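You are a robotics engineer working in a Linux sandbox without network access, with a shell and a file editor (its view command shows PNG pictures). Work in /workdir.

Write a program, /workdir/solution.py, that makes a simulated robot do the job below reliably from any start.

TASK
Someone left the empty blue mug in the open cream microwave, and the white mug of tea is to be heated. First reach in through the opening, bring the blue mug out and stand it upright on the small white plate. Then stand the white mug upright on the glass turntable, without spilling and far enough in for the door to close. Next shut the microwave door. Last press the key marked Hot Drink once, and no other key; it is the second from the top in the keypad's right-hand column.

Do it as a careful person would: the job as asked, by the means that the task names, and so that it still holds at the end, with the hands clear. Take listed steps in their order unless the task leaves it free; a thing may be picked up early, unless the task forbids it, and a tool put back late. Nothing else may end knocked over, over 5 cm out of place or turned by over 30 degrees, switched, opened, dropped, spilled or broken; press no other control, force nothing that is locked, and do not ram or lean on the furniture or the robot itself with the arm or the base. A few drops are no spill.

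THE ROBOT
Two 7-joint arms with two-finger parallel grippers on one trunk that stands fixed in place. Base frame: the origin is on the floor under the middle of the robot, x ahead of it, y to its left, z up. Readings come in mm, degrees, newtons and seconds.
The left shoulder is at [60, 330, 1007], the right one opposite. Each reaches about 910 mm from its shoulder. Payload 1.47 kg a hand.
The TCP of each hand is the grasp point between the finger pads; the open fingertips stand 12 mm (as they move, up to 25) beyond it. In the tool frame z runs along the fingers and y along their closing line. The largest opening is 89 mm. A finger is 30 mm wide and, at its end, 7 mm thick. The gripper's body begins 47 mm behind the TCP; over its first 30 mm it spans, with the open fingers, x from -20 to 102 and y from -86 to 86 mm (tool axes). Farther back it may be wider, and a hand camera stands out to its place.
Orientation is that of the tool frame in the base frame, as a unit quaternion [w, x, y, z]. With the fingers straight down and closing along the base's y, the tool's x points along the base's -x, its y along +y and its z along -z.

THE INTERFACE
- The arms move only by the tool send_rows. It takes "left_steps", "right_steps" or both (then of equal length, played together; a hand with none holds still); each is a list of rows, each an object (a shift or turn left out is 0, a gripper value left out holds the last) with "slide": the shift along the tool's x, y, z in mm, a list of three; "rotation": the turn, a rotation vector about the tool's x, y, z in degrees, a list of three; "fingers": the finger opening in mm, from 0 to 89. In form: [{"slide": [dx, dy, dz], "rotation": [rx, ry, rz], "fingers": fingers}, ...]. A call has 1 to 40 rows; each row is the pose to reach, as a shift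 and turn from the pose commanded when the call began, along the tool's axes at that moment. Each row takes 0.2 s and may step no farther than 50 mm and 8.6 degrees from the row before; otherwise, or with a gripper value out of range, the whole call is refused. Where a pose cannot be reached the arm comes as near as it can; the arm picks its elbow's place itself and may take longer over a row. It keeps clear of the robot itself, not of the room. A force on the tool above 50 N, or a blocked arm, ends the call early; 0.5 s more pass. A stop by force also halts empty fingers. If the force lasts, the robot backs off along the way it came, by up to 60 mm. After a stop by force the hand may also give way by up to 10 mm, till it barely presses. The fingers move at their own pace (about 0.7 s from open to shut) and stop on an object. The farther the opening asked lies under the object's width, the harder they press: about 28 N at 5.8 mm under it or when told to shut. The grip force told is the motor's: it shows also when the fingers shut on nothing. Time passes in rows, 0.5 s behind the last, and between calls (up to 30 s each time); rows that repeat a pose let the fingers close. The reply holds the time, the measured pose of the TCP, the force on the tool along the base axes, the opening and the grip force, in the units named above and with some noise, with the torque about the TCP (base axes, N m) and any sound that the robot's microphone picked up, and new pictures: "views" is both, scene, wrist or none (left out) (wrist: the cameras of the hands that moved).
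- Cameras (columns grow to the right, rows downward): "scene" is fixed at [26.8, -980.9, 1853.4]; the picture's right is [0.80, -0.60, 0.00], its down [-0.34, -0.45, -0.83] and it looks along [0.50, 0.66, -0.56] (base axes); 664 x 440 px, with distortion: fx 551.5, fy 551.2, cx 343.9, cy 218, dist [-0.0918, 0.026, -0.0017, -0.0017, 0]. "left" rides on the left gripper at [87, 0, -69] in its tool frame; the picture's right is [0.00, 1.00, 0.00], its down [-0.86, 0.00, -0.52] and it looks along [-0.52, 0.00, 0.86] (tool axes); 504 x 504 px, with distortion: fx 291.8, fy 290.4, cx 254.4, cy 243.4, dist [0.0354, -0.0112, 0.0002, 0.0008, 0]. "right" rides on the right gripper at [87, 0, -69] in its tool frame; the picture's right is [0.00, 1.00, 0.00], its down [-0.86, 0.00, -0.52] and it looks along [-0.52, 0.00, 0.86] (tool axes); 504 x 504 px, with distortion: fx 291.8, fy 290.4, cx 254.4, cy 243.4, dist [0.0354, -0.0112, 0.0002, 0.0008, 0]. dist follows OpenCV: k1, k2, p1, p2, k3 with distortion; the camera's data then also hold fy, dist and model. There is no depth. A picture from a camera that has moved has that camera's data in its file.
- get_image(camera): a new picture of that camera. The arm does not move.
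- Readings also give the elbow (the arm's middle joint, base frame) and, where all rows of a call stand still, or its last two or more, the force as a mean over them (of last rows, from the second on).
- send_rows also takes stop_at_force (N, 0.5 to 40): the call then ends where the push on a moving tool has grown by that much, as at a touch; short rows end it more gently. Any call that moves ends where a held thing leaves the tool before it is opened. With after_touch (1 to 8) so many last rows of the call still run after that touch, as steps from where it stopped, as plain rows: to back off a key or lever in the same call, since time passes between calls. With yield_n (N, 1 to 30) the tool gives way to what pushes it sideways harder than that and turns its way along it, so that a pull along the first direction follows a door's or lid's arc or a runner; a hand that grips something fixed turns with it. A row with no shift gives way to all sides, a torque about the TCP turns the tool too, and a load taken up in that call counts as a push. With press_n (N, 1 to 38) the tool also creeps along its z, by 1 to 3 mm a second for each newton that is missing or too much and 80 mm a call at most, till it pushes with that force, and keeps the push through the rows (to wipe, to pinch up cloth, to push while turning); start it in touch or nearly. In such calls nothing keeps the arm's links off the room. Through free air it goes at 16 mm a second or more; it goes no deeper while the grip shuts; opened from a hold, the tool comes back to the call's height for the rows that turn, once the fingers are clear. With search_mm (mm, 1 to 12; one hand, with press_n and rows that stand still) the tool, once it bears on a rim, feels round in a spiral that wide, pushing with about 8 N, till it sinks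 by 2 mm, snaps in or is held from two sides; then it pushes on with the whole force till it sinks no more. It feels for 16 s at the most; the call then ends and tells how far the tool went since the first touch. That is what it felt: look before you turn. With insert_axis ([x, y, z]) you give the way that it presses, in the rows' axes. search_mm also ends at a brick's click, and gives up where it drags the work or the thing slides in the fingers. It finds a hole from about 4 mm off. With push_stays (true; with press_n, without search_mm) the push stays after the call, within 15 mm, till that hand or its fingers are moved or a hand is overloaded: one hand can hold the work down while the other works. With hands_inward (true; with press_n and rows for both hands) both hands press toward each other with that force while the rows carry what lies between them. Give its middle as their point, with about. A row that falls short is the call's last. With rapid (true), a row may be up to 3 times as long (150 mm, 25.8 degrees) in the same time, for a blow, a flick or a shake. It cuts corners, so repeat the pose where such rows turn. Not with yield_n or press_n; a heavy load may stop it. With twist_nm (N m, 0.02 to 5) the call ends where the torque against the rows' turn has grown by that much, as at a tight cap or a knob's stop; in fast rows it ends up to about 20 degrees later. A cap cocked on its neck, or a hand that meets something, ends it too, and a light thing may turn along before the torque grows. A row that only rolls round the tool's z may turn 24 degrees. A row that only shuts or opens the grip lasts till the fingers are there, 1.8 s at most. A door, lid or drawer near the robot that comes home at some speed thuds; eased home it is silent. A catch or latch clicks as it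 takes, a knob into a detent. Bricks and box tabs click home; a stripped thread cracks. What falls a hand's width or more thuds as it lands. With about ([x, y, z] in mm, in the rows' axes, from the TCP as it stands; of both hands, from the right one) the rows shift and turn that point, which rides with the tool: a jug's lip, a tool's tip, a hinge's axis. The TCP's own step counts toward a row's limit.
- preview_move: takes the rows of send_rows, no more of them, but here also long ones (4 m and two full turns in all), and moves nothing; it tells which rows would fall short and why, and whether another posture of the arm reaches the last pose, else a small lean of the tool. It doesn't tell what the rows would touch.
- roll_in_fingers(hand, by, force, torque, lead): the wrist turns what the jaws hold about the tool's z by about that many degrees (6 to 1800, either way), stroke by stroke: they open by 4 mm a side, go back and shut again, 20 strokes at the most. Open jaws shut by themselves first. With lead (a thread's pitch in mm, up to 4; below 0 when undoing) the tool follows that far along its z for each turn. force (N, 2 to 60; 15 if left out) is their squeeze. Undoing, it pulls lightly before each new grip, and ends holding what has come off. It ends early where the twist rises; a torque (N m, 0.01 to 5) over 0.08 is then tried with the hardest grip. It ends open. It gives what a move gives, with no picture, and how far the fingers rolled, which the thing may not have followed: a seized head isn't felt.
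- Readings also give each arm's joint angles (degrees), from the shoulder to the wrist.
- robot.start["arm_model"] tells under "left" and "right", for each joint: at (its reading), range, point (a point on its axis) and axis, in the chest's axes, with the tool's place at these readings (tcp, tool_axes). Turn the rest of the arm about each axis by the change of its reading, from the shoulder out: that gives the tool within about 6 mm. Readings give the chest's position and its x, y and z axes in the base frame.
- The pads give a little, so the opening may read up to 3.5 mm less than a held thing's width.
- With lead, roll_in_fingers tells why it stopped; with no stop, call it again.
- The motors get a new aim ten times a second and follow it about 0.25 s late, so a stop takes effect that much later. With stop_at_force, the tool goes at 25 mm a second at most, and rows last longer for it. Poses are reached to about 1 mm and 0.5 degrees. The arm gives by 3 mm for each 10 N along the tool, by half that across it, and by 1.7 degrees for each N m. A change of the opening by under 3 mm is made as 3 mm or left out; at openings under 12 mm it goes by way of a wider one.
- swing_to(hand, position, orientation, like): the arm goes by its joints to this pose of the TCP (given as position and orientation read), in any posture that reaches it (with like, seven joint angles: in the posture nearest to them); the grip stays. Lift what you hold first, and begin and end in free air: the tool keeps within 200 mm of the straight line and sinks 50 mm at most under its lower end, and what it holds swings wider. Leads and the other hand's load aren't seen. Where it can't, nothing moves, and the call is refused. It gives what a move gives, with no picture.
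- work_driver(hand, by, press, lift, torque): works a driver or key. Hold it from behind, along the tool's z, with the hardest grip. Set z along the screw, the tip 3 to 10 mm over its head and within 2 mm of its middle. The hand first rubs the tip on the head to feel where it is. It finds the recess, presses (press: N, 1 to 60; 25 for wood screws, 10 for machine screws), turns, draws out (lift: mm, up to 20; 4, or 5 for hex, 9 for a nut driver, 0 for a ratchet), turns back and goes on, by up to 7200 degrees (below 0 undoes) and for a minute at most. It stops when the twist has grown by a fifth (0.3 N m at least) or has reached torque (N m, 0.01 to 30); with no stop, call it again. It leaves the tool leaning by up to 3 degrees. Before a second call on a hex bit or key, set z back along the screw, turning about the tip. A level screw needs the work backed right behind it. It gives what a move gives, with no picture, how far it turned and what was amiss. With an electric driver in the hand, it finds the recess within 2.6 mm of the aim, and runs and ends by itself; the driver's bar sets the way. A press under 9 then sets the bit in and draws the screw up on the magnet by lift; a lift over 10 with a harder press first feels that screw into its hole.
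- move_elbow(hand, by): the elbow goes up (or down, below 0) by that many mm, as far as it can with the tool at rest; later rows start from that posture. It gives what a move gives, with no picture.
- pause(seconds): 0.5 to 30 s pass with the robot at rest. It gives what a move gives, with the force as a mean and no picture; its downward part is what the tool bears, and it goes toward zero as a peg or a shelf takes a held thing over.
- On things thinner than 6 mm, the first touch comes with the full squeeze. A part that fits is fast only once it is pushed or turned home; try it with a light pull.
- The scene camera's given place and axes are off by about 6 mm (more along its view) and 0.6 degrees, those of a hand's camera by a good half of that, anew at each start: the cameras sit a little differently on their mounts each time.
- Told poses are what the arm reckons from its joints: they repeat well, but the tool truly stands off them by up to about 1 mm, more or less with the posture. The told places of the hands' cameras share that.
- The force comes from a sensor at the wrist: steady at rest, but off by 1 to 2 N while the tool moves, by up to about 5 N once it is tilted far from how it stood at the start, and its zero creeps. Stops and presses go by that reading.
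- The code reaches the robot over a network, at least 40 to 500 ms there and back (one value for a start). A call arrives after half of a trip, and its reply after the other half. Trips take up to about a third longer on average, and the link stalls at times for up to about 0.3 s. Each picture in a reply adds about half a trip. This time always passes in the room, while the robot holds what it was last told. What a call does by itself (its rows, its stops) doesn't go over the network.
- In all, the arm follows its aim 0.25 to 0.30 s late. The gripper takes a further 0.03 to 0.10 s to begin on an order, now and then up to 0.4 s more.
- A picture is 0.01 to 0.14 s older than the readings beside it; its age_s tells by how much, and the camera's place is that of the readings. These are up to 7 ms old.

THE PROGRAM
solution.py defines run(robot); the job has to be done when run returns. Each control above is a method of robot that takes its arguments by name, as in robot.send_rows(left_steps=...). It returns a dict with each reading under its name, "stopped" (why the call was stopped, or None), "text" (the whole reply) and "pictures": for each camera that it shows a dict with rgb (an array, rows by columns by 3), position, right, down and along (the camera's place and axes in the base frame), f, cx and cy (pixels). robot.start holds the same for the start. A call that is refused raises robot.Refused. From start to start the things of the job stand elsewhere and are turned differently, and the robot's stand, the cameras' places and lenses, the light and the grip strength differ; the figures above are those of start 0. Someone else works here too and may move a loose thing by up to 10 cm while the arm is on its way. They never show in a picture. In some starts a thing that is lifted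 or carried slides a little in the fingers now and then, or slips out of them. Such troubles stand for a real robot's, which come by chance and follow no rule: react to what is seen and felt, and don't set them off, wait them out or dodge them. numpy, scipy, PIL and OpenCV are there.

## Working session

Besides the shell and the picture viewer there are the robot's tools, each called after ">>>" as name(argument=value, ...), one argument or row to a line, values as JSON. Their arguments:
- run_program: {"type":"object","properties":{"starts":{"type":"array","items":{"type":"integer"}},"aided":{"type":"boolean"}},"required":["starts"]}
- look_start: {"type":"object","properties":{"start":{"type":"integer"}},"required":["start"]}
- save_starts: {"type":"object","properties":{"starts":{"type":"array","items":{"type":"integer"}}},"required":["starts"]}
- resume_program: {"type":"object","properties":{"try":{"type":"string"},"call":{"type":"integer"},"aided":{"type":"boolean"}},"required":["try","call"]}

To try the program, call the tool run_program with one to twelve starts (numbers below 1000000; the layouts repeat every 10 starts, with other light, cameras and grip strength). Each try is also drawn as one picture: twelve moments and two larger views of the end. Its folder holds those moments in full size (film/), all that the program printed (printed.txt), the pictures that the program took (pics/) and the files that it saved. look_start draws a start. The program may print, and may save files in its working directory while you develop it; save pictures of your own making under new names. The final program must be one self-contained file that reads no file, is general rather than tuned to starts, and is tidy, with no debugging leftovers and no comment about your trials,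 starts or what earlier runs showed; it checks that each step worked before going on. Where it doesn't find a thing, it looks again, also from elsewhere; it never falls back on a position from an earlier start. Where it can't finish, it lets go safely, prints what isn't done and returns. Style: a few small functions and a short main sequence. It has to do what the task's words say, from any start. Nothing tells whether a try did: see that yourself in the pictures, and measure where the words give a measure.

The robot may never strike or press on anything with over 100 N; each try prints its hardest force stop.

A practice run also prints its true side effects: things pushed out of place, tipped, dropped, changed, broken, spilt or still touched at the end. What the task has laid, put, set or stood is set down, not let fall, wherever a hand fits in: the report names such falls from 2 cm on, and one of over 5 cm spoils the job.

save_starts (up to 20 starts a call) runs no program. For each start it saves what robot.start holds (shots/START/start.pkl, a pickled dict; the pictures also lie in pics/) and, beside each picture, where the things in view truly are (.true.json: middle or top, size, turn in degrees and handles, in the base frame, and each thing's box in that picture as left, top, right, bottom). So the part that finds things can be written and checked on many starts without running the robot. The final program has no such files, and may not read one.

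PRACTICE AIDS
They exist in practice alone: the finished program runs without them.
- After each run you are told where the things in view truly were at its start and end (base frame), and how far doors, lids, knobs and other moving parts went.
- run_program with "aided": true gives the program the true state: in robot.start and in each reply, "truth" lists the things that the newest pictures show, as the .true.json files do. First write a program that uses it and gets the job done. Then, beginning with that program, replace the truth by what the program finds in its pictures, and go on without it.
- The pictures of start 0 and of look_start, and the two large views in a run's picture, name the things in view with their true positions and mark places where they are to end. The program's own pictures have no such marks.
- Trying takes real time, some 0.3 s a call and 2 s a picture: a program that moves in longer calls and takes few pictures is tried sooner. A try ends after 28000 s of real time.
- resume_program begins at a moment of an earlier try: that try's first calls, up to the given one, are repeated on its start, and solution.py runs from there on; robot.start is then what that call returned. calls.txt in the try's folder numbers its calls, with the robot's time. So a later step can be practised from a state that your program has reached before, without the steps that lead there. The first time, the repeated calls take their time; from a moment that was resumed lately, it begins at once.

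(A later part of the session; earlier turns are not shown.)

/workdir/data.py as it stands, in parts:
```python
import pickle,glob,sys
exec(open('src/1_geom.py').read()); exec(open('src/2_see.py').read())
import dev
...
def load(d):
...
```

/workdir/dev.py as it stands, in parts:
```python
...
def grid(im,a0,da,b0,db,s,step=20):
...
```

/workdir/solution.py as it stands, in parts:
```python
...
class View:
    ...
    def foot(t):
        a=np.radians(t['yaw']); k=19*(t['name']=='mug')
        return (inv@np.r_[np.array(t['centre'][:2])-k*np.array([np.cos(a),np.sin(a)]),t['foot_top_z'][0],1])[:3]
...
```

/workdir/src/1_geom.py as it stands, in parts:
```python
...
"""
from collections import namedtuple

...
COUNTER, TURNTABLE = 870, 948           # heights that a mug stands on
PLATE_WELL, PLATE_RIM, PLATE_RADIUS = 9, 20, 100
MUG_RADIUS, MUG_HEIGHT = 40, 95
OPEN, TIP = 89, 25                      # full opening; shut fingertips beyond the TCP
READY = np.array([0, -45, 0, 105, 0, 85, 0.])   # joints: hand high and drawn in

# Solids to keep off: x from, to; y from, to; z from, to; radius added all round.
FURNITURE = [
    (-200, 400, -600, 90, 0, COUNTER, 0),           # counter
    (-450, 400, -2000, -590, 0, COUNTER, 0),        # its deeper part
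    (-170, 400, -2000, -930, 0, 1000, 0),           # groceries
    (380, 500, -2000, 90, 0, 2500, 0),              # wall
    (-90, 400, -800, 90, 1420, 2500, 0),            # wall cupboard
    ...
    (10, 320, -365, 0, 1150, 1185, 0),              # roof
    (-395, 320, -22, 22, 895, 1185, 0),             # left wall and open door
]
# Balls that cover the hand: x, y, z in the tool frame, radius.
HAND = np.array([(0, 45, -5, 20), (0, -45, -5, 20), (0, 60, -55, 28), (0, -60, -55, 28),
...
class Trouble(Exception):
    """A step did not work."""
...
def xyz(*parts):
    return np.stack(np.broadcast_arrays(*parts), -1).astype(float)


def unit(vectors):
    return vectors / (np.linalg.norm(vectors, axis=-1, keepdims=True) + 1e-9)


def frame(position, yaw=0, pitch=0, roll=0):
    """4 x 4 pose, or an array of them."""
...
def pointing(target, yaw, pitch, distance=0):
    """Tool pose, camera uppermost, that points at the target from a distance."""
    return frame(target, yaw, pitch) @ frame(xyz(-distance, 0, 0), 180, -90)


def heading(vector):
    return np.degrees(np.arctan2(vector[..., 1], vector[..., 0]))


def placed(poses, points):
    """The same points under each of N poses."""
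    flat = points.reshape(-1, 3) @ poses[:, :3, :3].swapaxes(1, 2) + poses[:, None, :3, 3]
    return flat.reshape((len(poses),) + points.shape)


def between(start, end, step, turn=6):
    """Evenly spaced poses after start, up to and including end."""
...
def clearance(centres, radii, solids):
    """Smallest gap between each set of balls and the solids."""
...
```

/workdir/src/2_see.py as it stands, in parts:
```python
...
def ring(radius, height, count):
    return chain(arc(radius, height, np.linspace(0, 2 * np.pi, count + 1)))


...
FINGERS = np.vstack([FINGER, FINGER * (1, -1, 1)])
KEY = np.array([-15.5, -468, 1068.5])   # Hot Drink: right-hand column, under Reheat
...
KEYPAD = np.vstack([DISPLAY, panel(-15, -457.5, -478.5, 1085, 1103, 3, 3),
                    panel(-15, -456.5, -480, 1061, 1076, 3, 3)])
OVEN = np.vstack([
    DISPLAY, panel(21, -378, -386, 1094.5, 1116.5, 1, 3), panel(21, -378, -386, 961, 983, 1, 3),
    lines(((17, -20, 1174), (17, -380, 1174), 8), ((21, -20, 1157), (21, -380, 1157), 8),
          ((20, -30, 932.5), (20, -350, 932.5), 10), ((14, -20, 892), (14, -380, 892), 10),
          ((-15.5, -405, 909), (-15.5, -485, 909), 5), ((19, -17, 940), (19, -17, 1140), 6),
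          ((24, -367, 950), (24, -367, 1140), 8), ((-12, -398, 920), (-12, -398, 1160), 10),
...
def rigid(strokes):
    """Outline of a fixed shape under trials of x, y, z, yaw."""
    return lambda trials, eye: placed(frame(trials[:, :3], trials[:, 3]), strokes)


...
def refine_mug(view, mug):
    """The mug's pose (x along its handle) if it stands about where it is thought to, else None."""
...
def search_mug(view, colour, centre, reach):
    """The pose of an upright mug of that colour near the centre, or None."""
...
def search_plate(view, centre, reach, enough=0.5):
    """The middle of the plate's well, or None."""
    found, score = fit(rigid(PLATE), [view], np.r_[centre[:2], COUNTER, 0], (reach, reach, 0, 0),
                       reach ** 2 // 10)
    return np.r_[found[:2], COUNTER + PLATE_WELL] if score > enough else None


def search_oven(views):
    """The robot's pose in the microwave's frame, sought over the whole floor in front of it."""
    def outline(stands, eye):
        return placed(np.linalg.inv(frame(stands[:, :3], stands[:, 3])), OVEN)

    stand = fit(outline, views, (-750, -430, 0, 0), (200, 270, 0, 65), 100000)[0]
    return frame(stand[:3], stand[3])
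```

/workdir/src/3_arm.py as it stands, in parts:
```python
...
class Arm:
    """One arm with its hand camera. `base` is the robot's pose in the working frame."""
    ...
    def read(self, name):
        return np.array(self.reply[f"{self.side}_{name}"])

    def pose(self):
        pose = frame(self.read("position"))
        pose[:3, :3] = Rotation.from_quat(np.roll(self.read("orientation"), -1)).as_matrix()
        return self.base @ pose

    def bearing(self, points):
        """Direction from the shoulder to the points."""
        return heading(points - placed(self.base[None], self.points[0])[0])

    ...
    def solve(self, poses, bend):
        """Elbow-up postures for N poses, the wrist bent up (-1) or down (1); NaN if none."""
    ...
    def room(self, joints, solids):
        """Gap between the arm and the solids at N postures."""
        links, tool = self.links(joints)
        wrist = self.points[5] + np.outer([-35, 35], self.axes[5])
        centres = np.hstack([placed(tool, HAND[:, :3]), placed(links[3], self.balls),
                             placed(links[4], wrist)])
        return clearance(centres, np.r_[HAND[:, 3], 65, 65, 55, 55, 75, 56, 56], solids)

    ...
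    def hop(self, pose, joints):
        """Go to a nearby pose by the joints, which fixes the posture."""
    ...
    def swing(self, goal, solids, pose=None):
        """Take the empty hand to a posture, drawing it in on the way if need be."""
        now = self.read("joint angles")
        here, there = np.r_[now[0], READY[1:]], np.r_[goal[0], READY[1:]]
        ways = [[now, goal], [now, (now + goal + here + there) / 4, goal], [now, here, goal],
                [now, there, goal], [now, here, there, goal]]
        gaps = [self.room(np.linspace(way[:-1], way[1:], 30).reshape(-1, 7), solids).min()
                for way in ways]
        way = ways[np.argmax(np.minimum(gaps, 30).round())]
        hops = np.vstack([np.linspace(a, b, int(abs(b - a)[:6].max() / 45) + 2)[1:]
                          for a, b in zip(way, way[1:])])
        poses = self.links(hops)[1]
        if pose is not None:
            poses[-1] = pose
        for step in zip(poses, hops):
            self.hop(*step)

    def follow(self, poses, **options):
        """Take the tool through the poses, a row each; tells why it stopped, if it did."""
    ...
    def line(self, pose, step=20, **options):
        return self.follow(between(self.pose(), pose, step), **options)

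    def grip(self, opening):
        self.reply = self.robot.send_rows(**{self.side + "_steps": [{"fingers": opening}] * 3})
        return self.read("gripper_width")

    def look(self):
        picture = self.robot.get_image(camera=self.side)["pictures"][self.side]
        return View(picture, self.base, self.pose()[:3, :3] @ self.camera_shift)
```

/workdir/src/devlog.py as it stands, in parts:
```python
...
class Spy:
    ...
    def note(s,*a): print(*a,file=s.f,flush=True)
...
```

View /workdir/viz/a.png

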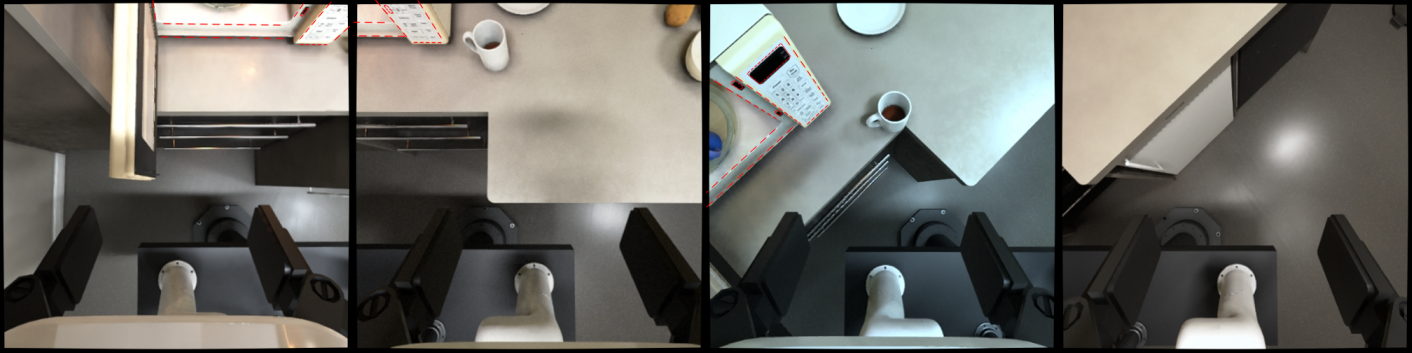

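```bash
cd /workdir && python - <<'E'
import re
s=open('src/1_geom.py').read()
s=s.replace('''# joints: hand high and drawn in
''','''# joints: hand high and drawn in
SURVEY = np.array([0, -45, 0, 112, 0, 50, 0.])  # joints: camera looking ahead
''')
s=s.replace('''    (-395, 320, -22, 22, 895, 1185, 0),             # left wall and open door
]
''','''    (10, 320, -22, 22, COUNTER, 1185, 0),           # left wall
    (160, 160, -192, -192, 0, TURNTABLE + 2, 128),  # turntable
]
DOOR_OPEN, DOOR_SHUT = (-395, 10, -22, 22, 895, 1185, 0), (-20, 20, -395, 0, 895, 1185, 0)
''')
s=s.replace('''def unit(vectors):''','''def combinations(*choices):
    return [grid.ravel() for grid in np.meshgrid(*choices, indexing="ij")]


def unit(vectors):''')
open('src/1_geom.py','w').write(s)
s=open('src/2_see.py').read()
a=s.index('def search_oven')
s=s[:a]+'''def search_oven(view):
    """The robot's pose in the microwave's frame, sought over the floor in front of it, or None."""
    def outline(stands, eye):
        return placed(np.linalg.inv(frame(stands[:, :3], stands[:, 3])), OVEN)

    stand, score = fit(outline, [view], (-750, -430, 0, 0), (200, 270, 0, 65), 100000)
    return frame(stand[:3], stand[3]) if score > 0.42 else None
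'''
open('src/2_see.py','w').write(s)
s=open('src/3_arm.py').read()
s=s.replace('''        way = ways[np.argmax(np.minimum(gaps, 30).round())]
''','''        if max(gaps) < min(0, self.room(now[None], solids)[0] - 5):
            raise Trouble(f"no free way for the {self.side} arm")
        way = ways[np.argmax(np.minimum(gaps, 30).round())]
''')
s=s.replace('''    def grip(self, opening):''','''    def glide(self, poses, postures, **options):
        """Follow a long way in parts, keeping the elbow where it was planned."""
        for part in np.array_split(np.arange(len(poses)), len(poses) // 8 + 1):
            if self.follow(poses[part], **options):
                raise Trouble(self.reply["stopped"])
            if abs(self.read("joint angles") - postures[part[-1]]).max() > 8:
                self.hop(poses[part[-1]], postures[part[-1]])

    def grip(self, opening):''')
open('src/3_arm.py','w').write(s)
E
cat > src/4_plan.py <<'E'


# ---------------------------------------------------------------- planning

Hold = namedtuple("Hold", "arm bend grasp")     # grasp: the tool's pose in the mug's frame
LIFT, DOORSTEP, CORNER = 14, -85, (-95, -575)   # x clear of the oven; a place clear of its corner
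BACK = frame((0, 0, -75))                       # from a grasp to where the hand waits before it
MUG_HULL = np.vstack([ring(MUG_RADIUS + 12, z, 10)[:, 0] for z in (0, MUG_HEIGHT)] + [(85, 0, 30)])


def grasps():
    """Ways to hold a mug, by its handle or round its body, and a cost for each."""
    pitch = np.array([5, 10, 15, 20, 30, 45])
    reach = MUG_RADIUS + 3 + TIP * np.cos(np.radians(pitch)) + 15 * np.sin(np.radians(pitch))
    by_handle = pointing(xyz(reach, 0, 55 + pitch / 6), 180, pitch)
    by_body = pointing((0, 0, 74), *combinations((145, 180, 215, -35, 0, 35), (55, 72, 90)))
    return np.vstack([by_handle, by_body]), np.r_[3, 3, 3, 3, 3.3, 4, [4.5] * len(by_body)]


def in_oven(foot):
    return foot[0] > 20 and foot[1] > -380


def post(centre, height, radius):
    """An upright cylinder as a solid."""
    return (centre[0], centre[0], centre[1], centre[1], 0, height, radius)


def ways(start, end):
    """Ways for a mug to go from one pose to another, as rows of x, y, z, yaw; the lowest first."""
    a, b = (np.r_[pose[:3, 3] + (0, 0, LIFT), heading(pose[:, 0])] for pose in (start, end))
    short = (b[3] - a[3] + 180) % 360 - 180
    for above, turn, detour in zip(*combinations((LIFT, 35, 65, 92, 120, 150),
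                                                 (short, short - 360 * np.sign(short)), (0, 1))):
        b[3] = a[3] + turn
        out, into = (np.r_[DOORSTEP, p[1:]] if in_oven(p) else p for p in (a, b))
        cruise = np.array([out, (out + into) / 2, into])
        cruise[:, 2] = COUNTER + above
        if detour:
            cruise[1, :2] = CORNER
        corners = np.array([a, out, *cruise, into, b])
        counts = np.ceil(np.linalg.norm(np.diff(corners, axis=0) / (18, 18, 18, 6), axis=1))
        yield np.vstack([a] + [np.linspace(p, q, int(n) + 1)[1:]
                               for p, q, n in zip(corners, corners[1:], counts)])


def route(hold, start, end, solids):
    """Tool poses and postures that carry the mug upright from start to over the end, or None."""
    for way in ways(start, end):
        mugs = frame(way[:, :3], way[:, 3])
        gaps = clearance(placed(mugs, MUG_HULL), 0, solids)
        if gaps[1:-1].min(initial=8) < min(8, gaps[0]) or gaps[2:-1].min(initial=1) == 0:
            continue
        postures = hold.arm.solve(mugs @ hold.grasp, hold.bend)
        strain = hold.arm.strain(postures, solids)
        smooth = abs(np.diff(postures, axis=0)).max(initial=0) < 25
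        if smooth and strain.max() < min(12, max(strain[0], strain[-1]) + 2):
            return mugs @ hold.grasp, postures
    return None


def moves(arms, mug, goals, relays, solids):
    """Holds and where to take the mug with them, best first: a goal, or a place to regrasp."""
    places, (shapes, prices) = np.vstack([[mug], goals, relays]), grasps()
    poses = (places @ shapes[:, None]).reshape(-1, 4, 4)
    holds, effort = [], []
    for arm in arms:
        for bend in (-1, 1):
            strain = np.zeros(len(poses))
            for stage in (poses, frame((0, 0, LIFT)) @ poses, poses @ BACK):
                left = np.isfinite(strain)
                if left.any():
                    strain[left] += arm.strain(arm.solve(stage[left], bend), solids) / 3
            holds += [Hold(arm, bend, grasp) for grasp in shapes]
            effort.append(strain.reshape(len(shapes), -1) + prices[:, None])
    effort = np.vstack(effort)
    to_go = np.r_[np.inf, np.zeros(len(goals)), np.full(len(relays), np.inf)]
    for _ in range(2):
        to_go = np.minimum(to_go, (effort + (effort + to_go).min(1, keepdims=True)).min(0))
    travel = np.linalg.norm((places - mug)[:, :3, 3], axis=1) / 500 - places[:, :, 0] @ mug[:, 0] / 4
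    total = effort[:, :1] + effort + to_go + travel
    for hold, place in zip(*np.unravel_index(np.argsort(total, axis=None), total.shape)):
        if np.isfinite(total[hold, place]) and to_go[place] < to_go[0]:
            yield holds[hold], places[place]
E
cat > src/5_job.py <<'E'


# ---------------------------------------------------------------- the job

class Kitchen:
    """What is known of the room, and the steps of the job."""

    def __init__(self, robot):
        self.robot, self.troubles = robot, (Trouble, robot.Refused)
        self.arms = [Arm(robot, "left"), Arm(robot, "right")]
        self.arm = self.arms[0]                 # the one at work
        self.mugs, self.plate, self.door = {}, None, DOOR_OPEN

    def solids(self, without=None):
        solids = FURNITURE + [self.door] * (without != "door")
        if self.plate is not None:
            solids.append(post(self.plate, COUNTER + PLATE_RIM, PLATE_RADIUS))
        for colour, mug in self.mugs.items():
            if colour != without:
                top = mug[2, 3] + MUG_HEIGHT
                solids += [post(mug[:, 3], top, MUG_RADIUS), post(mug @ (60, 0, 0, 1), top, 18)]
        return solids

    def ground(self, point):
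        """The spot under the point where a mug would stand."""
        on_plate = self.plate is not None and np.hypot(*(point - self.plate)[:2]) < PLATE_RADIUS
        return np.r_[point[:2], TURNTABLE if in_oven(point) else COUNTER + PLATE_WELL * on_plate]

    def go(self, arm, pose, joints):
        if arm is not self.arm:
            self.arm.swing(READY, self.solids())
            self.arm = arm
        arm.swing(joints, self.solids(), pose)

    def inspect(self, target, yaws, pitches, distances):
        """A view of the target from whichever of these directions and distances is handiest."""
        poses = pointing(target, *combinations(yaws, pitches, distances))
        options = [(arm, arm.solve(poses, bend)) for arm in self.arms for bend in (-1, 1)]
        strain = np.array([arm.strain(joints, self.solids()) + (arm is not self.arm)
                           for arm, joints in options])
        if np.isinf(strain).all():
            raise Trouble("no place to look from")
        option, best = np.unravel_index(strain.argmin(), strain.shape)
        self.go(options[option][0], poses[best], options[option][1][best])
        return self.arm.look()

    def views(self, spots):
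        """Each spot with a view of it, then with a second one from elsewhere."""
        for again in (0, 1):
            for spot in map(self.ground, np.array(spots, float)):
                if in_oven(spot):
                    aims = [(-15, -8), (8, 20)][1 - again], (8, 15, 22), (160, 190, 220)
                else:
                    aims = range(-80, 81, 20), [(45, 55), (30, 70)][again], (190, 240)
                yield self.inspect(spot + (0, 0, 60), *aims), spot

    def wake(self):
        """Raise both hands, and true up each camera by how it shows its own fingers."""
        for arm in self.arms[::-1]:
            raised = arm.pose()
            raised[2, 3] = 1290
            arm.line(raised, 40)
            arm.swing(READY, [post((0, 0), 1200, 2000)])
            arm.camera_shift = -fit(lambda shifts, eye: placed(arm.pose() @ frame(shifts), FINGERS),
                                    [arm.look()], np.zeros(3), (10, 10, 10))[0]

    def find_oven(self):
        for pan in (0, 35, -35, 60, 15):
            for arm in self.arms:
                arm.base = np.eye(4)
            self.arm.swing(np.r_[pan * self.arm.axes[0, 2], SURVEY[1:]], [post((0, 0), 0, 0)])
            base = search_oven(self.arm.look())
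            if base is None:
                continue
            for arm in self.arms:
                arm.base = base
            self.arm.swing(READY, self.solids())
            middle = np.array([0, -250, 1060])
            view = self.inspect(middle, (-20, -10, 0), (30, 35), (270, 300))
            found, score = fit(rigid(OVEN - middle), [view], np.r_[middle, 0], (25, 25, 3, 5))
            if score > 0.55:
                error = frame(np.r_[found[:2], middle[2]], found[3]) @ frame(-middle)
                for arm in self.arms:
                    arm.base = np.linalg.inv(error) @ base
                return
            self.arm.swing(READY, self.solids())
        raise Trouble("the microwave is not to be seen")

    def find_plate(self):
        known = [] if self.plate is None else [self.plate]
        for view, spot in self.views(known + COUNTER_SPOTS):
            found = search_plate(view, spot, 330)
            if found is not None:
                self.plate = found
                return
        raise Trouble("the plate is not to be seen")

    def find_mug(self, colour, spots):
        known = [self.mugs[colour][:3, 3]] if colour in self.mugs else []
        for view, spot in self.views(known + spots):
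            found = search_mug(view, colour, spot, 130 if in_oven(spot) else 260)
            if found is not None:
                found = search_mug(view, colour, self.ground(found[:3, 3]), 30)
            if found is not None:
                self.mugs[colour] = found
                return
        raise Trouble(f"the {colour} mug is not to be seen standing upright")

    def relays(self, colour):
        """Poses on free counter where a mug can wait for a new hold."""
        spots = np.vstack([xyz(*combinations((-115,), range(-250, -800, -90)), COUNTER),
                           xyz((-250, 20, 20), (-720, -620, -760), COUNTER),
                           np.r_[self.mugs[colour][:2, 3], COUNTER]])
        standing = [solid for solid in self.solids(colour) if solid[5] > COUNTER]
        spots = spots[clearance(spots[:, None], MUG_RADIUS, standing) > 42]
        return frame(spots[:, None], np.arange(0, 360, 20)).reshape(-1, 4, 4)

    def plan(self, colour, goals, held=None):
        mug, solids = self.mugs[colour], self.solids(colour)
        options = moves(self.arms, mug, goals, self.relays(colour), solids)
        if held:
            options = ((held, place) for hold, place in options
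                       if hold[:2] == held[:2] and np.allclose(hold.grasp, held.grasp))
        for hold, place in islice(options, 60):
            if route(hold, mug, place, solids):
                return hold, place
        raise Trouble(f"no way to move the {colour} mug")

    def pick(self, colour, hold):
        """Look at the mug from close by and take hold of it."""
        arm, expected = hold.arm, self.mugs[colour]
        waiting = expected @ hold.grasp @ BACK
        self.go(arm, waiting, arm.solve(waiting[None], hold.bend)[0])
        mug = refine_mug(arm.look(), expected)
        if mug is None or np.linalg.norm((mug - expected) @ (70, 0, 0, 1)) > 20:
            raise Trouble(f"the {colour} mug has moved")
        self.mugs[colour] = mug
        arm.line(mug @ hold.grasp @ BACK)
        if arm.line(mug @ hold.grasp, 10, stop_at_force=7):
            raise Trouble("the hand met something on its way to the mug")
        if not 8 < arm.grip(0) < 85:
            raise Trouble("the fingers missed the mug")

    def carry(self, colour, hold, place):
        way = route(hold, self.mugs[colour], place, self.solids(colour))
        if way is None:
            raise Trouble(f"no way to carry the {colour} mug")
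        try:
            hold.arm.line(way[0][0], 5)
            hold.arm.look()
            hold.arm.glide(*way)
            hold.arm.look()
        finally:
            mug = hold.arm.pose() @ np.linalg.inv(hold.grasp)
            self.mugs[colour] = frame(self.ground(mug[:3, 3]), heading(mug[:, 0]))

    def put_down(self, colour, hold):
        """Lower what the hand holds until it stands, let go and draw back."""
        arm = hold.arm
        if 8 < arm.read("gripper_width") < 85:
            arm.line(frame((0, 0, -12)) @ self.mugs[colour] @ hold.grasp, 3, stop_at_force=4)
        arm.grip(OPEN)
        arm.line(arm.pose() @ BACK, 15)

    def bring(self, colour, goals, slack):
        """Move a mug, in as many holds as it takes, until it is seen standing at its goal."""
        for _ in range(9):
            if np.linalg.norm((goals() - self.mugs[colour])[:, :3, 3], axis=1).min() < slack:
                return
            hold, place = self.plan(colour, goals())
            NOTE("plan", colour, hold.arm.side, hold.bend, hold.grasp[:3, 3], hold.grasp[:3, 2], place[:3, 3], heading(place[:, 0]))
            try:
                self.pick(colour, hold)
                self.carry(colour, hold, place)
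            except self.troubles as trouble:
                print("Trying again:", trouble)
            self.put_down(colour, hold)
            seen = refine_mug(hold.arm.look(), self.mugs[colour])
            if seen is None:
                self.find_mug(colour, OVEN_SPOTS + COUNTER_SPOTS)
            else:
                self.mugs[colour] = seen
        raise Trouble(f"the {colour} mug does not stay where it belongs")

    def blue_to_plate(self):
        self.bring("blue", lambda: frame(self.plate, np.arange(0, 360, 10)), 15)

    def white_to_turntable(self):
        self.bring("white", lambda: frame((135, -192, TURNTABLE), np.arange(150, 211, 10)), 20)

    def shut_door(self):
        """Sweep the door round with shut fingers behind its top edge, then press it home."""
        arm, solids, options = self.arms[0], self.solids("door"), []
        angles = np.linspace(103, 6, 40)
        for radius, pitch, turn in zip(*combinations((240, 280, 320), (50, 62, 74), (-25, 0))):
            tips = placed(frame((0, 0, 0), -angles), np.array([-35, -radius, 1158]))
            poses = pointing(tips, arm.bearing(tips) + turn * angles / 90,
                             np.interp(angles, (6, 60), (35, pitch)), TIP)
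            postures = arm.solve(poses, 1)
            options.append((arm.strain(postures, solids).max() - radius / 100, poses, postures))
        strain, poses, postures = min(options, key=lambda option: option[0])
        NOTE("door", np.array([o[0] for o in options]))
        if np.isinf(strain):
            raise Trouble("the door is out of reach")
        above = frame((0, 0, 75)) @ poses[0]
        self.go(arm, above, arm.solve(above[None], 1)[0])
        arm.grip(0)
        if arm.line(poses[0], stop_at_force=8):
            raise Trouble("the fingers did not get behind the door")
        arm.glide(poses, postures, stop_at_force=15)
        arm.line(frame((55, 0, 0)) @ poses[-1], 2, stop_at_force=18)
        self.door = DOOR_SHUT
        arm.line(frame((-70, 0, 0)) @ arm.pose())
        arm.grip(OPEN)

    def press_key(self):
        view = self.inspect(KEY, (-8, 0, 8), (18, 25), (80, 100))
        arm = self.arm
        shift, score = fit(rigid(KEYPAD), [view], np.zeros(4), (3, 10, 10, 0))
        if score < 0.4:
            raise Trouble("the keypad is not to be seen")
        arm.grip(0)
        touch = arm.pose()
        touch[:3, 3] = KEY + shift[:3] - touch[:3, :3] @ (13, 0, TIP)
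        before = frame((-14, 0, 0)) @ touch
        arm.line(before)
        arm.look()
        pressed = frame((8, 0, 0)) @ touch
        arm.follow(np.vstack([between(arm.pose(), pressed, 1), [before]]),
                   stop_at_force=5, after_touch=1)
        arm.line(frame((-70, 0, 0)) @ before)
        arm.grip(OPEN)
        arm.look()


COUNTER_SPOTS = [(0, -690, 0), (180, -720, 0), (-200, -720, 0), (-110, -400, 0), (-110, -200, 0)]
OVEN_SPOTS = [(130, -192, 0)]


def run(robot):
    kitchen = Kitchen(robot)
    try:
        kitchen.wake()
        kitchen.find_oven()
        kitchen.find_mug("white", COUNTER_SPOTS)
        kitchen.find_plate()
        kitchen.find_mug("blue", OVEN_SPOTS)
        kitchen.blue_to_plate()
        kitchen.white_to_turntable()
        kitchen.shut_door()
        kitchen.press_key()
    except kitchen.troubles as trouble:
        print("Not done:", trouble)
E
sed -i 's/^from collections import namedtuple/from collections import namedtuple\nfrom itertools import islice/' src/1_geom.py
cat >> src/devlog.py <<'E'
def NOTE(*a): SPY.note('   #',*a)
_fit=fit
def fit(outline,views,guess,spread,*a,**k):
    r=_fit(outline,views,guess,spread,*a,**k)
    import sys
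    if tuple(spread) not in((10,10,0,0),(0,0,0,180)): NOTE('fit',sys._getframe(1).f_code.co_name,r[0],round(r[1],2))
    return r
E
cat > build.sh <<'E'
#!/bin/bash
cd /workdir; cat src/[1-9]_*.py > solution.py; [ "$1" = final ] || cat src/devlog.py >> solution.py; python -c "import ast;ast.parse(open('solution.py').read())"; wc -l solution.py
E
chmod +x build.sh
cat > plantest.py <<'E'
import glob,pickle,time,sys
for f in sorted(glob.glob('src/[1-9]_*.py')): exec(open(f).read())
np.set_printoptions(precision=1,suppress=True,linewidth=200)
H={0:(734,451),1:(684,501),2:(684,501),4:(684,501),9:(684,501),3:(784,501),5:(784,401),7:(784,401),6:(684,401),8:(271,838)}
W=[(552,-201,-118,796,-323),(523,-188,126,763,-216),(552,-119,81,801,-256),(610,-171,142,830,-226),(543,-115,148,756,-203),(746,-202,77,961,-299),(580,-130,-127,943,-307),(656,-118,146,931,-291),(565,324,113,915,371),(574,-90,-97,935,-266)]
def NOTE(*a): pass
class R:
    Refused=KeyError
def setup(n):
    r=R(); r.start=pickle.load(open(f'shots/{n}/start.pkl','rb')); k=Kitchen(r)
    B=np.linalg.inv(frame((*H[n],0),44.3 if n==8 else -.7))
    for a in k.arms: a.base=B
    w=W[n]; k.mugs={'white':B@frame((*w[:2],870),w[2])@frame((-18,0,0)),'blue':frame((98,-199,948),-160)}
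    k.plate=(B@(*w[3:],879,1))[:3]; return k
def sim(k,c,goals,tag=''):
    for i in range(4):
        if np.linalg.norm((goals-k.mugs[c])[:,:3,3],axis=1).min()<10: return True
        t=time.time()
        try: h,p=k.plan(c,goals)
        except Trouble as e: print(tag,e); return False
        P,Q=route(h,k.mugs[c],p,k.solids(c))[:2]; S=k.solids(c)
        print(tag,c,h.arm.side,h.bend,'hand' if h.grasp[0,3]>10 else 'body%d'%heading(h.grasp[:,0]),round(np.degrees(np.arcsin(-h.grasp[2,2]))),p[:3,3].round(),round(heading(p[:,0])),'rows',len(P),'top',round(P[:,2,3].max()-h.grasp[2,3]),'strain',h.arm.strain(Q,S)[[0,-1]],round(h.arm.strain(Q,S).max(),1),'gap',round(h.arm.room(Q,S).min()),round(time.time()-t),'s',flush=True)
        k.mugs[c]=p
if __name__=='__main__':
  for n in map(int,sys.argv[1]):
    k=setup(n)
    sim(k,'blue',frame(k.plate,np.arange(0,360,10)),n)
    sim(k,'white',frame((135,-192,TURNTABLE),np.arange(150,211,10)),n)
E
export OMP_NUM_THREADS=1; (python plantest.py 01234 > /tmp/a.txt 2>&1 & python plantest.py 56789 > /tmp/b.txt 2>&1; wait); cat /tmp/a.txt /tmp/b.txt
```

```text
0 blue left -1 hand 10 [-115. -430.  870.] 180 rows 31 top 962 strain [1.2 0.6] 1.2 gap 23 4 s
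0 blue right -1 hand 20 [  71. -773.  879.] -170 rows 37 top 990 strain [0.8 0.1] 1.1 gap 29 5 s
0 white right 1 body180 90 [-115. -610.  870.] 140 rows 19 top 884 strain [0.1 0.1] 0.1 gap 57 4 s
0 white left -1 hand 5 [ 135. -192.  948.] 180 rows 45 top 962 strain [0.  1.6] 2.9 gap 16 4 s
1 blue left -1 hand 20 [  88. -716.  879.] 140 rows 53 top 962 strain [4.9 0.1] 4.9 gap 4 2 s
1 white left 1 hand 10 [ 135. -192.  948.] 180 rows 51 top 962 strain [0.  3.3] 3.3 gap 8 5 s
2 blue left -1 hand 10 [-115. -340.  870.] -160 rows 27 top 962 strain [1.  1.7] 1.7 gap 23 2 s
2 blue right -1 hand 20 [ 126. -756.  879.] -170 rows 43 top 990 strain [0.5 0.6] 0.9 gap 21 4 s
2 white left 1 body-145 72 [-127. -639.  870.] 140 rows 11 top 884 strain [0.  0.1] 0.1 gap 73 4 s
2 white left -1 hand 10 [ 135. -192.  948.] 180 rows 45 top 962 strain [0.1 3.3] 3.3 gap 8 4 s
3 blue left -1 hand 10 [-115. -520.  870.] 160 rows 37 top 962 strain [1.1 0.1] 1.1 gap 23 3 s
3 blue right -1 body-145 55 [  55. -726.  879.] 150 rows 20 top 905 strain [0.1 0. ] 0.1 gap 37 3 s
3 white left -1 hand 10 [ 135. -192.  948.] 180 rows 49 top 962 strain [0.4 3.3] 3.3 gap 8 3 s
4 blue left -1 hand 10 [-115. -340.  870.] -160 rows 27 top 962 strain [1.  1.7] 1.7 gap 23 3 s
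4 blue right -1 hand 20 [  81. -703.  879.] -160 rows 40 top 990 strain [0.5 1.1] 1.1 gap 20 3 s
4 white left -1 hand 10 [ 135. -192.  948.] 180 rows 45 top 962 strain [0.1 3.3] 3.3 gap 8 6 s
5 blue left -1 hand 10 [-115. -430.  870.] 140 rows 35 top 962 strain [1.5 0.1] 1.5 gap 23 3 s
5 blue right 1 hand 45 [ 186. -698.  879.] 170 rows 40 top 990 strain [0.8 0.1] 1.0 gap 23 4 s
5 white right 1 body-35 72 [-115. -610.  870.] 140 rows 13 top 884 strain [0.1 0.5] 0.5 gap 41 4 s
5 white left -1 hand 5 [ 135. -192.  948.] 180 rows 45 top 962 strain [0.  1.7] 1.7 gap 16 4 s
6 blue right 1 hand 20 [ 268. -705.  879.] 160 rows 64 top 990 strain [6.  1.9] 6.0 gap 4 3 s
6 white right -1 hand 30 [-115. -340.  870.] -140 rows 13 top 884 strain [0.9 0. ] 0.9 gap 56 6 s
6 white left 1 hand 5 [ 135. -192.  948.] -160 rows 29 top 962 strain [1.6 4.6] 4.6 gap 14 5 s
7 blue left -1 hand 10 [-115. -250.  870.] -160 rows 21 top 962 strain [1.6 0.9] 1.6 gap 23 3 s
7 blue right -1 hand 20 [ 155. -690.  879.] 180 rows 48 top 990 strain [0.4 0. ] 0.8 gap 34 4 s
7 white left -1 hand 5 [ 135. -192.  948.] 180 rows 39 top 962 strain [0.  1.7] 1.7 gap 16 4 s
8 blue left -1 hand 15 [-250. -720.  870.] 140 rows 52 top 990 strain [2.4 0.4] 4.2 gap 14 4 s
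8 blue left -1 hand 20 [ 135. -784.  879.] 160 rows 29 top 935 strain [0.4 1.1] 1.5 gap 19 3 s
8 white left 1 body-145 90 [-115. -700.  870.] 140 rows 15 top 884 strain [0.  0.1] 0.1 gap 73 5 s
8 white left -1 hand 20 [-250. -720.  870.] 140 rows 9 top 884 strain [0.1 0.4] 0.4 gap 51 5 s
8 white right -1 hand 10 [-250. -720.  870.] -160 rows 11 top 884 strain [0.8 0.3] 0.8 gap 39 11 s
8 white left 1 hand 20 [-115. -520.  870.] -120 rows 17 top 884 strain [1.2 1.1] 1.2 gap 54 9 s
9 blue right 1 hand 15 [ 260. -764.  879.] 170 rows 65 top 990 strain [6.1 3. ] 6.1 gap 14 3 s
9 white right 1 body180 72 [-101. -574.  870.] 160 rows 19 top 884 strain [0.3 0.2] 0.4 gap 26 7 s
9 white left -1 hand 10 [ 135. -192.  948.] 180 rows 41 top 962 strain [0.3 3.3] 3.3 gap 8 4 s
```

```bash
cd /workdir && ./build.sh
```

```text
783 solution.py
```

>>> run_program(
  starts=[0,7],
  aided=true,
)

```text
start 0: the program ran to its end; ended at 1 s after 1 calls; force stops 0; side effects: none; picture: runs/006_start0/film.png
truly, at the start (base frame, mm): mug middle [813.0, 244.0, 996.0], turned -160.0 degrees; side plate middle [796.0, -323.0, 880.0], turned -83.0 degrees; mug middle [552.0, -201.0, 917.0], turned -118.0 degrees; microwave door middle [537.0, 447.0, 1039.0], turned to 90.0 degrees (shut 0.0, open 100.0); hot drink key middle [714.0, -17.0, 1068.0], slid to -0.0 (shut 0.0, open 1.0); power level key middle [715.0, 20.0, 1096.0], slid to -0.0 (shut 0.0, open 1.0); one key middle [715.0, 34.0, 1076.0], slid to -0.0 (shut 0.0, open 1.0); two key middle [715.0, 20.0, 1076.0], slid to -0.0 (shut 0.0, open 1.0); four key middle [715.0, 34.0, 1056.0], slid to -0.0 (shut 0.0, open 1.0); three key middle [714.0, 6.0, 1076.0], slid to -0.0 (shut 0.0, open 1.0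); reheat key middle [714.0, -17.0, 1094.0], slid to -0.0 (shut 0.0, open 1.0); five key middle [715.0, 20.0, 1056.0], slid to -0.0 (shut 0.0, open 1.0); seven key middle [715.0, 34.0, 1035.0], slid to -0.0 (shut 0.0, open 1.0); six key middle [714.0, 6.0, 1056.0], slid to -0.0 (shut 0.0, open 1.0); eight key middle [715.0, 20.0, 1035.0], slid to -0.0 (shut 0.0, open 1.0); timer key middle [715.0, 34.0, 1014.0], slid to -0.0 (shut 0.0, open 1.0)
truly, at the end (base frame, mm): mug middle [813.0, 244.0, 996.0], turned -160.0 degrees; side plate middle [796.0, -323.0, 880.0], turned -83.0 degrees; mug middle [552.0, -201.0, 917.0], turned -118.0 degrees; microwave door middle [537.0, 447.0, 1039.0], turned to 90.0 degrees (shut 0.0, open 100.0); hot drink key middle [714.0, -17.0, 1068.0], slid to -0.0 (shut 0.0, open 1.0); power level key middle [715.0, 20.0, 1096.0], slid to -0.0 (shut 0.0, open 1.0); one key middle [715.0, 34.0, 1076.0], slid to -0.0 (shut 0.0, open 1.0); two key middle [715.0, 20.0, 1076.0], slid to -0.0 (shut 0.0, open 1.0); four key middle [715.0, 34.0, 1056.0], slid to -0.0 (shut 0.0, open 1.0); three key middle [714.0, 6.0, 1076.0], slid to -0.0 (shut 0.0, open 1.0); five key middle [715.0, 20.0, 1056.0], slid to -0.0 (shut 0.0, open 1.0); seven key middle [715.0, 34.0, 1035.0], slid to -0.0 (shut 0.0, open 1.0); reheat key middle [714.0, -17.0, 1094.0], slid to -0.0 (shut 0.0, open 1.0); six key middle [714.0, 6.0, 1056.0], slid to -0.0 (shut 0.0, open 1.0); eight key middle [715.0, 20.0, 1035.0], slid to -0.0 (shut 0.0, open 1.0); timer key middle [715.0, 34.0, 1014.0], slid to -0.0 (shut 0.0, open 1.0)
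truly, parts that move: microwave door turns from 0 (shut) to 100 (open) degrees: 90 at the start, 90 to 90 on the way, 90 at the end; hot drink key slides from 0 (shut) to 1 (open) mm: -0 at the start, -0 to -0 on the way, -0 at the end; power level key slides from 0 (shut) to 1 (open) mm: -0 at the start, -0 to -0 on the way, -0 at the end; one key slides from 0 (shut) to 1 (open) mm: -0 at the start, -0 to -0 on the way, -0 at the end; two key slides from 0 (shut) to 1 (open) mm: -0 at the start, -0 to -0 on the way, -0 at the end; four key slides from 0 (shut) to 1 (open) mm: -0 at the start, -0 to -0 on the way, -0 at the end; three key slides from 0 (shut) to 1 (open) mm: -0 at the start, -0 to -0 on the way, -0 at the end; reheat key slides from 0 (shut) to 1 (open) mm: -0 at the start, -0 to -0 on the way, -0 at the end
Not done: no free way for the right arm

start 7: the program ran to its end; ended at 1 s after 1 calls; force stops 0; side effects: none; picture: runs/006_start7/film.png
truly, at the start (base frame, mm): mug middle [863.0, 194.0, 996.0], turned -160.0 degrees; side plate middle [931.0, -291.0, 880.0], turned -130.0 degrees; mug middle [656.0, -118.0, 917.0], turned 146.0 degrees; microwave door middle [587.0, 397.0, 1039.0], turned to 90.0 degrees (shut 0.0, open 100.0); hot drink key middle [764.0, -67.0, 1068.0], slid to -0.0 (shut 0.0, open 1.0); reheat key middle [764.0, -67.0, 1094.0], slid to -0.0 (shut 0.0, open 1.0); power level key middle [765.0, -30.0, 1096.0], slid to -0.0 (shut 0.0, open 1.0); three key middle [764.0, -44.0, 1076.0], slid to -0.0 (shut 0.0, open 1.0); two key middle [765.0, -30.0, 1076.0], slid to -0.0 (shut 0.0, open 1.0); one key middle [765.0, -16.0, 1076.0], slid to -0.0 (shut 0.0, open 1.0); six key middle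 [764.0, -44.0, 1056.0], slid to -0.0 (shut 0.0, open 1.0); soup key middle [764.0, -67.0, 1045.0], slid to -0.0 (shut 0.0, open 1.0); five key middle [765.0, -30.0, 1056.0], slid to -0.0 (shut 0.0, open 1.0); four key middle [765.0, -16.0, 1056.0], slid to -0.0 (shut 0.0, open 1.0); nine key middle [764.0, -44.0, 1035.0], slid to -0.0 (shut 0.0, open 1.0); baked potato key middle [764.0, -67.0, 1023.0], slid to -0.0 (shut 0.0, open 1.0)
truly, at the end (base frame, mm): mug middle [863.0, 194.0, 996.0], turned -160.0 degrees; side plate middle [931.0, -291.0, 880.0], turned -130.0 degrees; mug middle [656.0, -118.0, 917.0], turned 146.0 degrees; microwave door middle [587.0, 397.0, 1039.0], turned to 90.0 degrees (shut 0.0, open 100.0); hot drink key middle [764.0, -67.0, 1068.0], slid to -0.0 (shut 0.0, open 1.0); reheat key middle [764.0, -67.0, 1094.0], slid to -0.0 (shut 0.0, open 1.0); power level key middle [765.0, -30.0, 1096.0], slid to -0.0 (shut 0.0, open 1.0); three key middle [764.0, -44.0, 1076.0], slid to -0.0 (shut 0.0, open 1.0); two key middle [765.0, -30.0, 1076.0], slid to -0.0 (shut 0.0, open 1.0)
truly, parts that move: microwave door turns from 0 (shut) to 100 (open) degrees: 90 at the start, 90 to 90 on the way, 90 at the end; hot drink key slides from 0 (shut) to 1 (open) mm: -0 at the start, -0 to -0 on the way, -0 at the end; reheat key slides from 0 (shut) to 1 (open) mm: -0 at the start, -0 to -0 on the way, -0 at the end; power level key slides from 0 (shut) to 1 (open) mm: -0 at the start, -0 to -0 on the way, -0 at the end; three key slides from 0 (shut) to 1 (open) mm: -0 at the start, -0 to -0 on the way, -0 at the end; two key slides from 0 (shut) to 1 (open) mm: -0 at the start, -0 to -0 on the way, -0 at the end; one key slides from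 0 (shut) to 1 (open) mm: -0 at the start, -0 to -0 on the way, -0 at the end; six key slides from 0 (shut) to 1 (open) mm: -0 at the start, -0 to -0 on the way, -0 at the end
Not done: no free way for the right arm
```

```bash
cd /workdir && python - <<'E'
s=open('src/5_job.py').read()
s=s.replace("[post((0, 0), 1200, 2000)]","UNSEEN").replace("[post((0, 0), 0, 0)]","UNSEEN")
open('src/5_job.py','w').write(s)
s=open('src/1_geom.py').read()
s=s.replace("# Balls that cover","UNSEEN = [(300, 2000, -2000, 2000, 0, 1185, 0)]     # in the robot's frame, until the oven is found\n# Balls that cover")
open('src/1_geom.py','w').write(s)
E
./build.sh
```

```text
784 solution.py
```

>>> run_program(
  starts=[7],
  aided=true,
)

```text
start 7: the program ran to its end; ended at 237 s after 126 calls; force stops 1, the hardest at 55 N; side effects: mug white tipped; spilled 69 ml or g; something was spilt; picture: runs/007_start7/film.png
truly, at the start (base frame, mm): mug middle [863.0, 194.0, 996.0], turned -160.0 degrees; side plate middle [931.0, -291.0, 880.0], turned -130.0 degrees; mug middle [656.0, -118.0, 917.0], turned 146.0 degrees; microwave door middle [587.0, 397.0, 1039.0], turned to 90.0 degrees (shut 0.0, open 100.0); hot drink key middle [764.0, -67.0, 1068.0], slid to -0.0 (shut 0.0, open 1.0); reheat key middle [764.0, -67.0, 1094.0], slid to -0.0 (shut 0.0, open 1.0); power level key middle [765.0, -30.0, 1096.0], slid to -0.0 (shut 0.0, open 1.0); three key middle [764.0, -44.0, 1076.0], slid to -0.0 (shut 0.0, open 1.0); two key middle [765.0, -30.0, 1076.0], slid to -0.0 (shut 0.0, open 1.0); one key middle [765.0, -16.0, 1076.0], slid to -0.0 (shut 0.0, open 1.0); six key middle [764.0, -44.0, 1056.0], slid to -0.0 (shut 0.0, open 1.0); soup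 key middle [764.0, -67.0, 1045.0], slid to -0.0 (shut 0.0, open 1.0); five key middle [765.0, -30.0, 1056.0], slid to -0.0 (shut 0.0, open 1.0); four key middle [765.0, -16.0, 1056.0], slid to -0.0 (shut 0.0, open 1.0); nine key middle [764.0, -44.0, 1035.0], slid to -0.0 (shut 0.0, open 1.0); baked potato key middle [764.0, -67.0, 1023.0], slid to -0.0 (shut 0.0, open 1.0)
truly, at the end (base frame, mm): mug middle [914.0, -291.0, 924.0], turned 178.0 degrees; side plate middle [931.0, -291.0, 880.0], turned -130.0 degrees; mug middle [641.0, 134.0, 901.0], turned 119.0 degrees; microwave turntable top [942.0, 207.0, 948.0], turned -90.0 degrees; microwave door middle [587.0, 397.0, 1039.0], turned to 90.0 degrees (shut 0.0, open 100.0); hot drink key middle [764.0, -67.0, 1068.0], slid to -0.0 (shut 0.0, open 1.0); reheat key middle [764.0, -67.0, 1094.0], slid to -0.0 (shut 0.0, open 1.0); soup key middle [764.0, -67.0, 1045.0], slid to -0.0 (shut 0.0, open 1.0); ready meal key middle [764.0, -67.0, 1000.0], slid to -0.0 (shut 0.0, open 1.0); oats key middle [764.0, -67.0, 977.0], slid to -0.0 (shut 0.0, open 1.0); three key middle [764.0, -44.0, 1076.0], slid to -0.0 (shut 0.0, open 1.0); steam veg key middle [764.0, -67.0, 954.0], slid to -0.0 (shut 0.0, open 1.0); melt key middle [764.0, -67.0, 931.0], slid to -0.0 (shut 0.0, open 1.0); power level key middle [765.0, -30.0, 1096.0], slid to -0.0 (shut 0.0, open 1.0); start key middle [765.0, -30.0, 951.0], slid to -0.0 (shut 0.0, open 1.0); stop key middle [765.0, -30.0, 930.0], slid to -0.0 (shut 0.0, open 1.0)
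truly, parts that move: microwave door turns from 0 (shut) to 100 (open) degrees: 90 at the start, 90 to 90 on the way, 90 at the end; hot drink key slides from 0 (shut) to 1 (open) mm: -0 at the start, -0 to -0 on the way, -0 at the end; reheat key slides from 0 (shut) to 1 (open) mm: -0 at the start, -0 to -0 on the way, -0 at the end; power level key slides from 0 (shut) to 1 (open) mm: -0 at the start, -0 to -0 on the way, -0 at the end; three key slides from 0 (shut) to 1 (open) mm: -0 at the start, -0 to -0 on the way, -0 at the end; two key slides from 0 (shut) to 1 (open) mm: -0 at the start, -0 to -0 on the way, -0 at the end; one key slides from 0 (shut) to 1 (open) mm: -0 at the start, -0 to -0 on the way, -0 at the end; six key slides from 0 (shut) to 1 (open) mm: -0 at the start, -0 to -0 on the way, -0 at the end
Trying again: the white mug has moved
Trying again: the white mug has moved
Trying again: stopped in row 4 (left hand): the force on the tool passed its limit at 55 N (the readings are from after the stop); the commanded pose is now the measured one
Not done: no way to move the white mug
```

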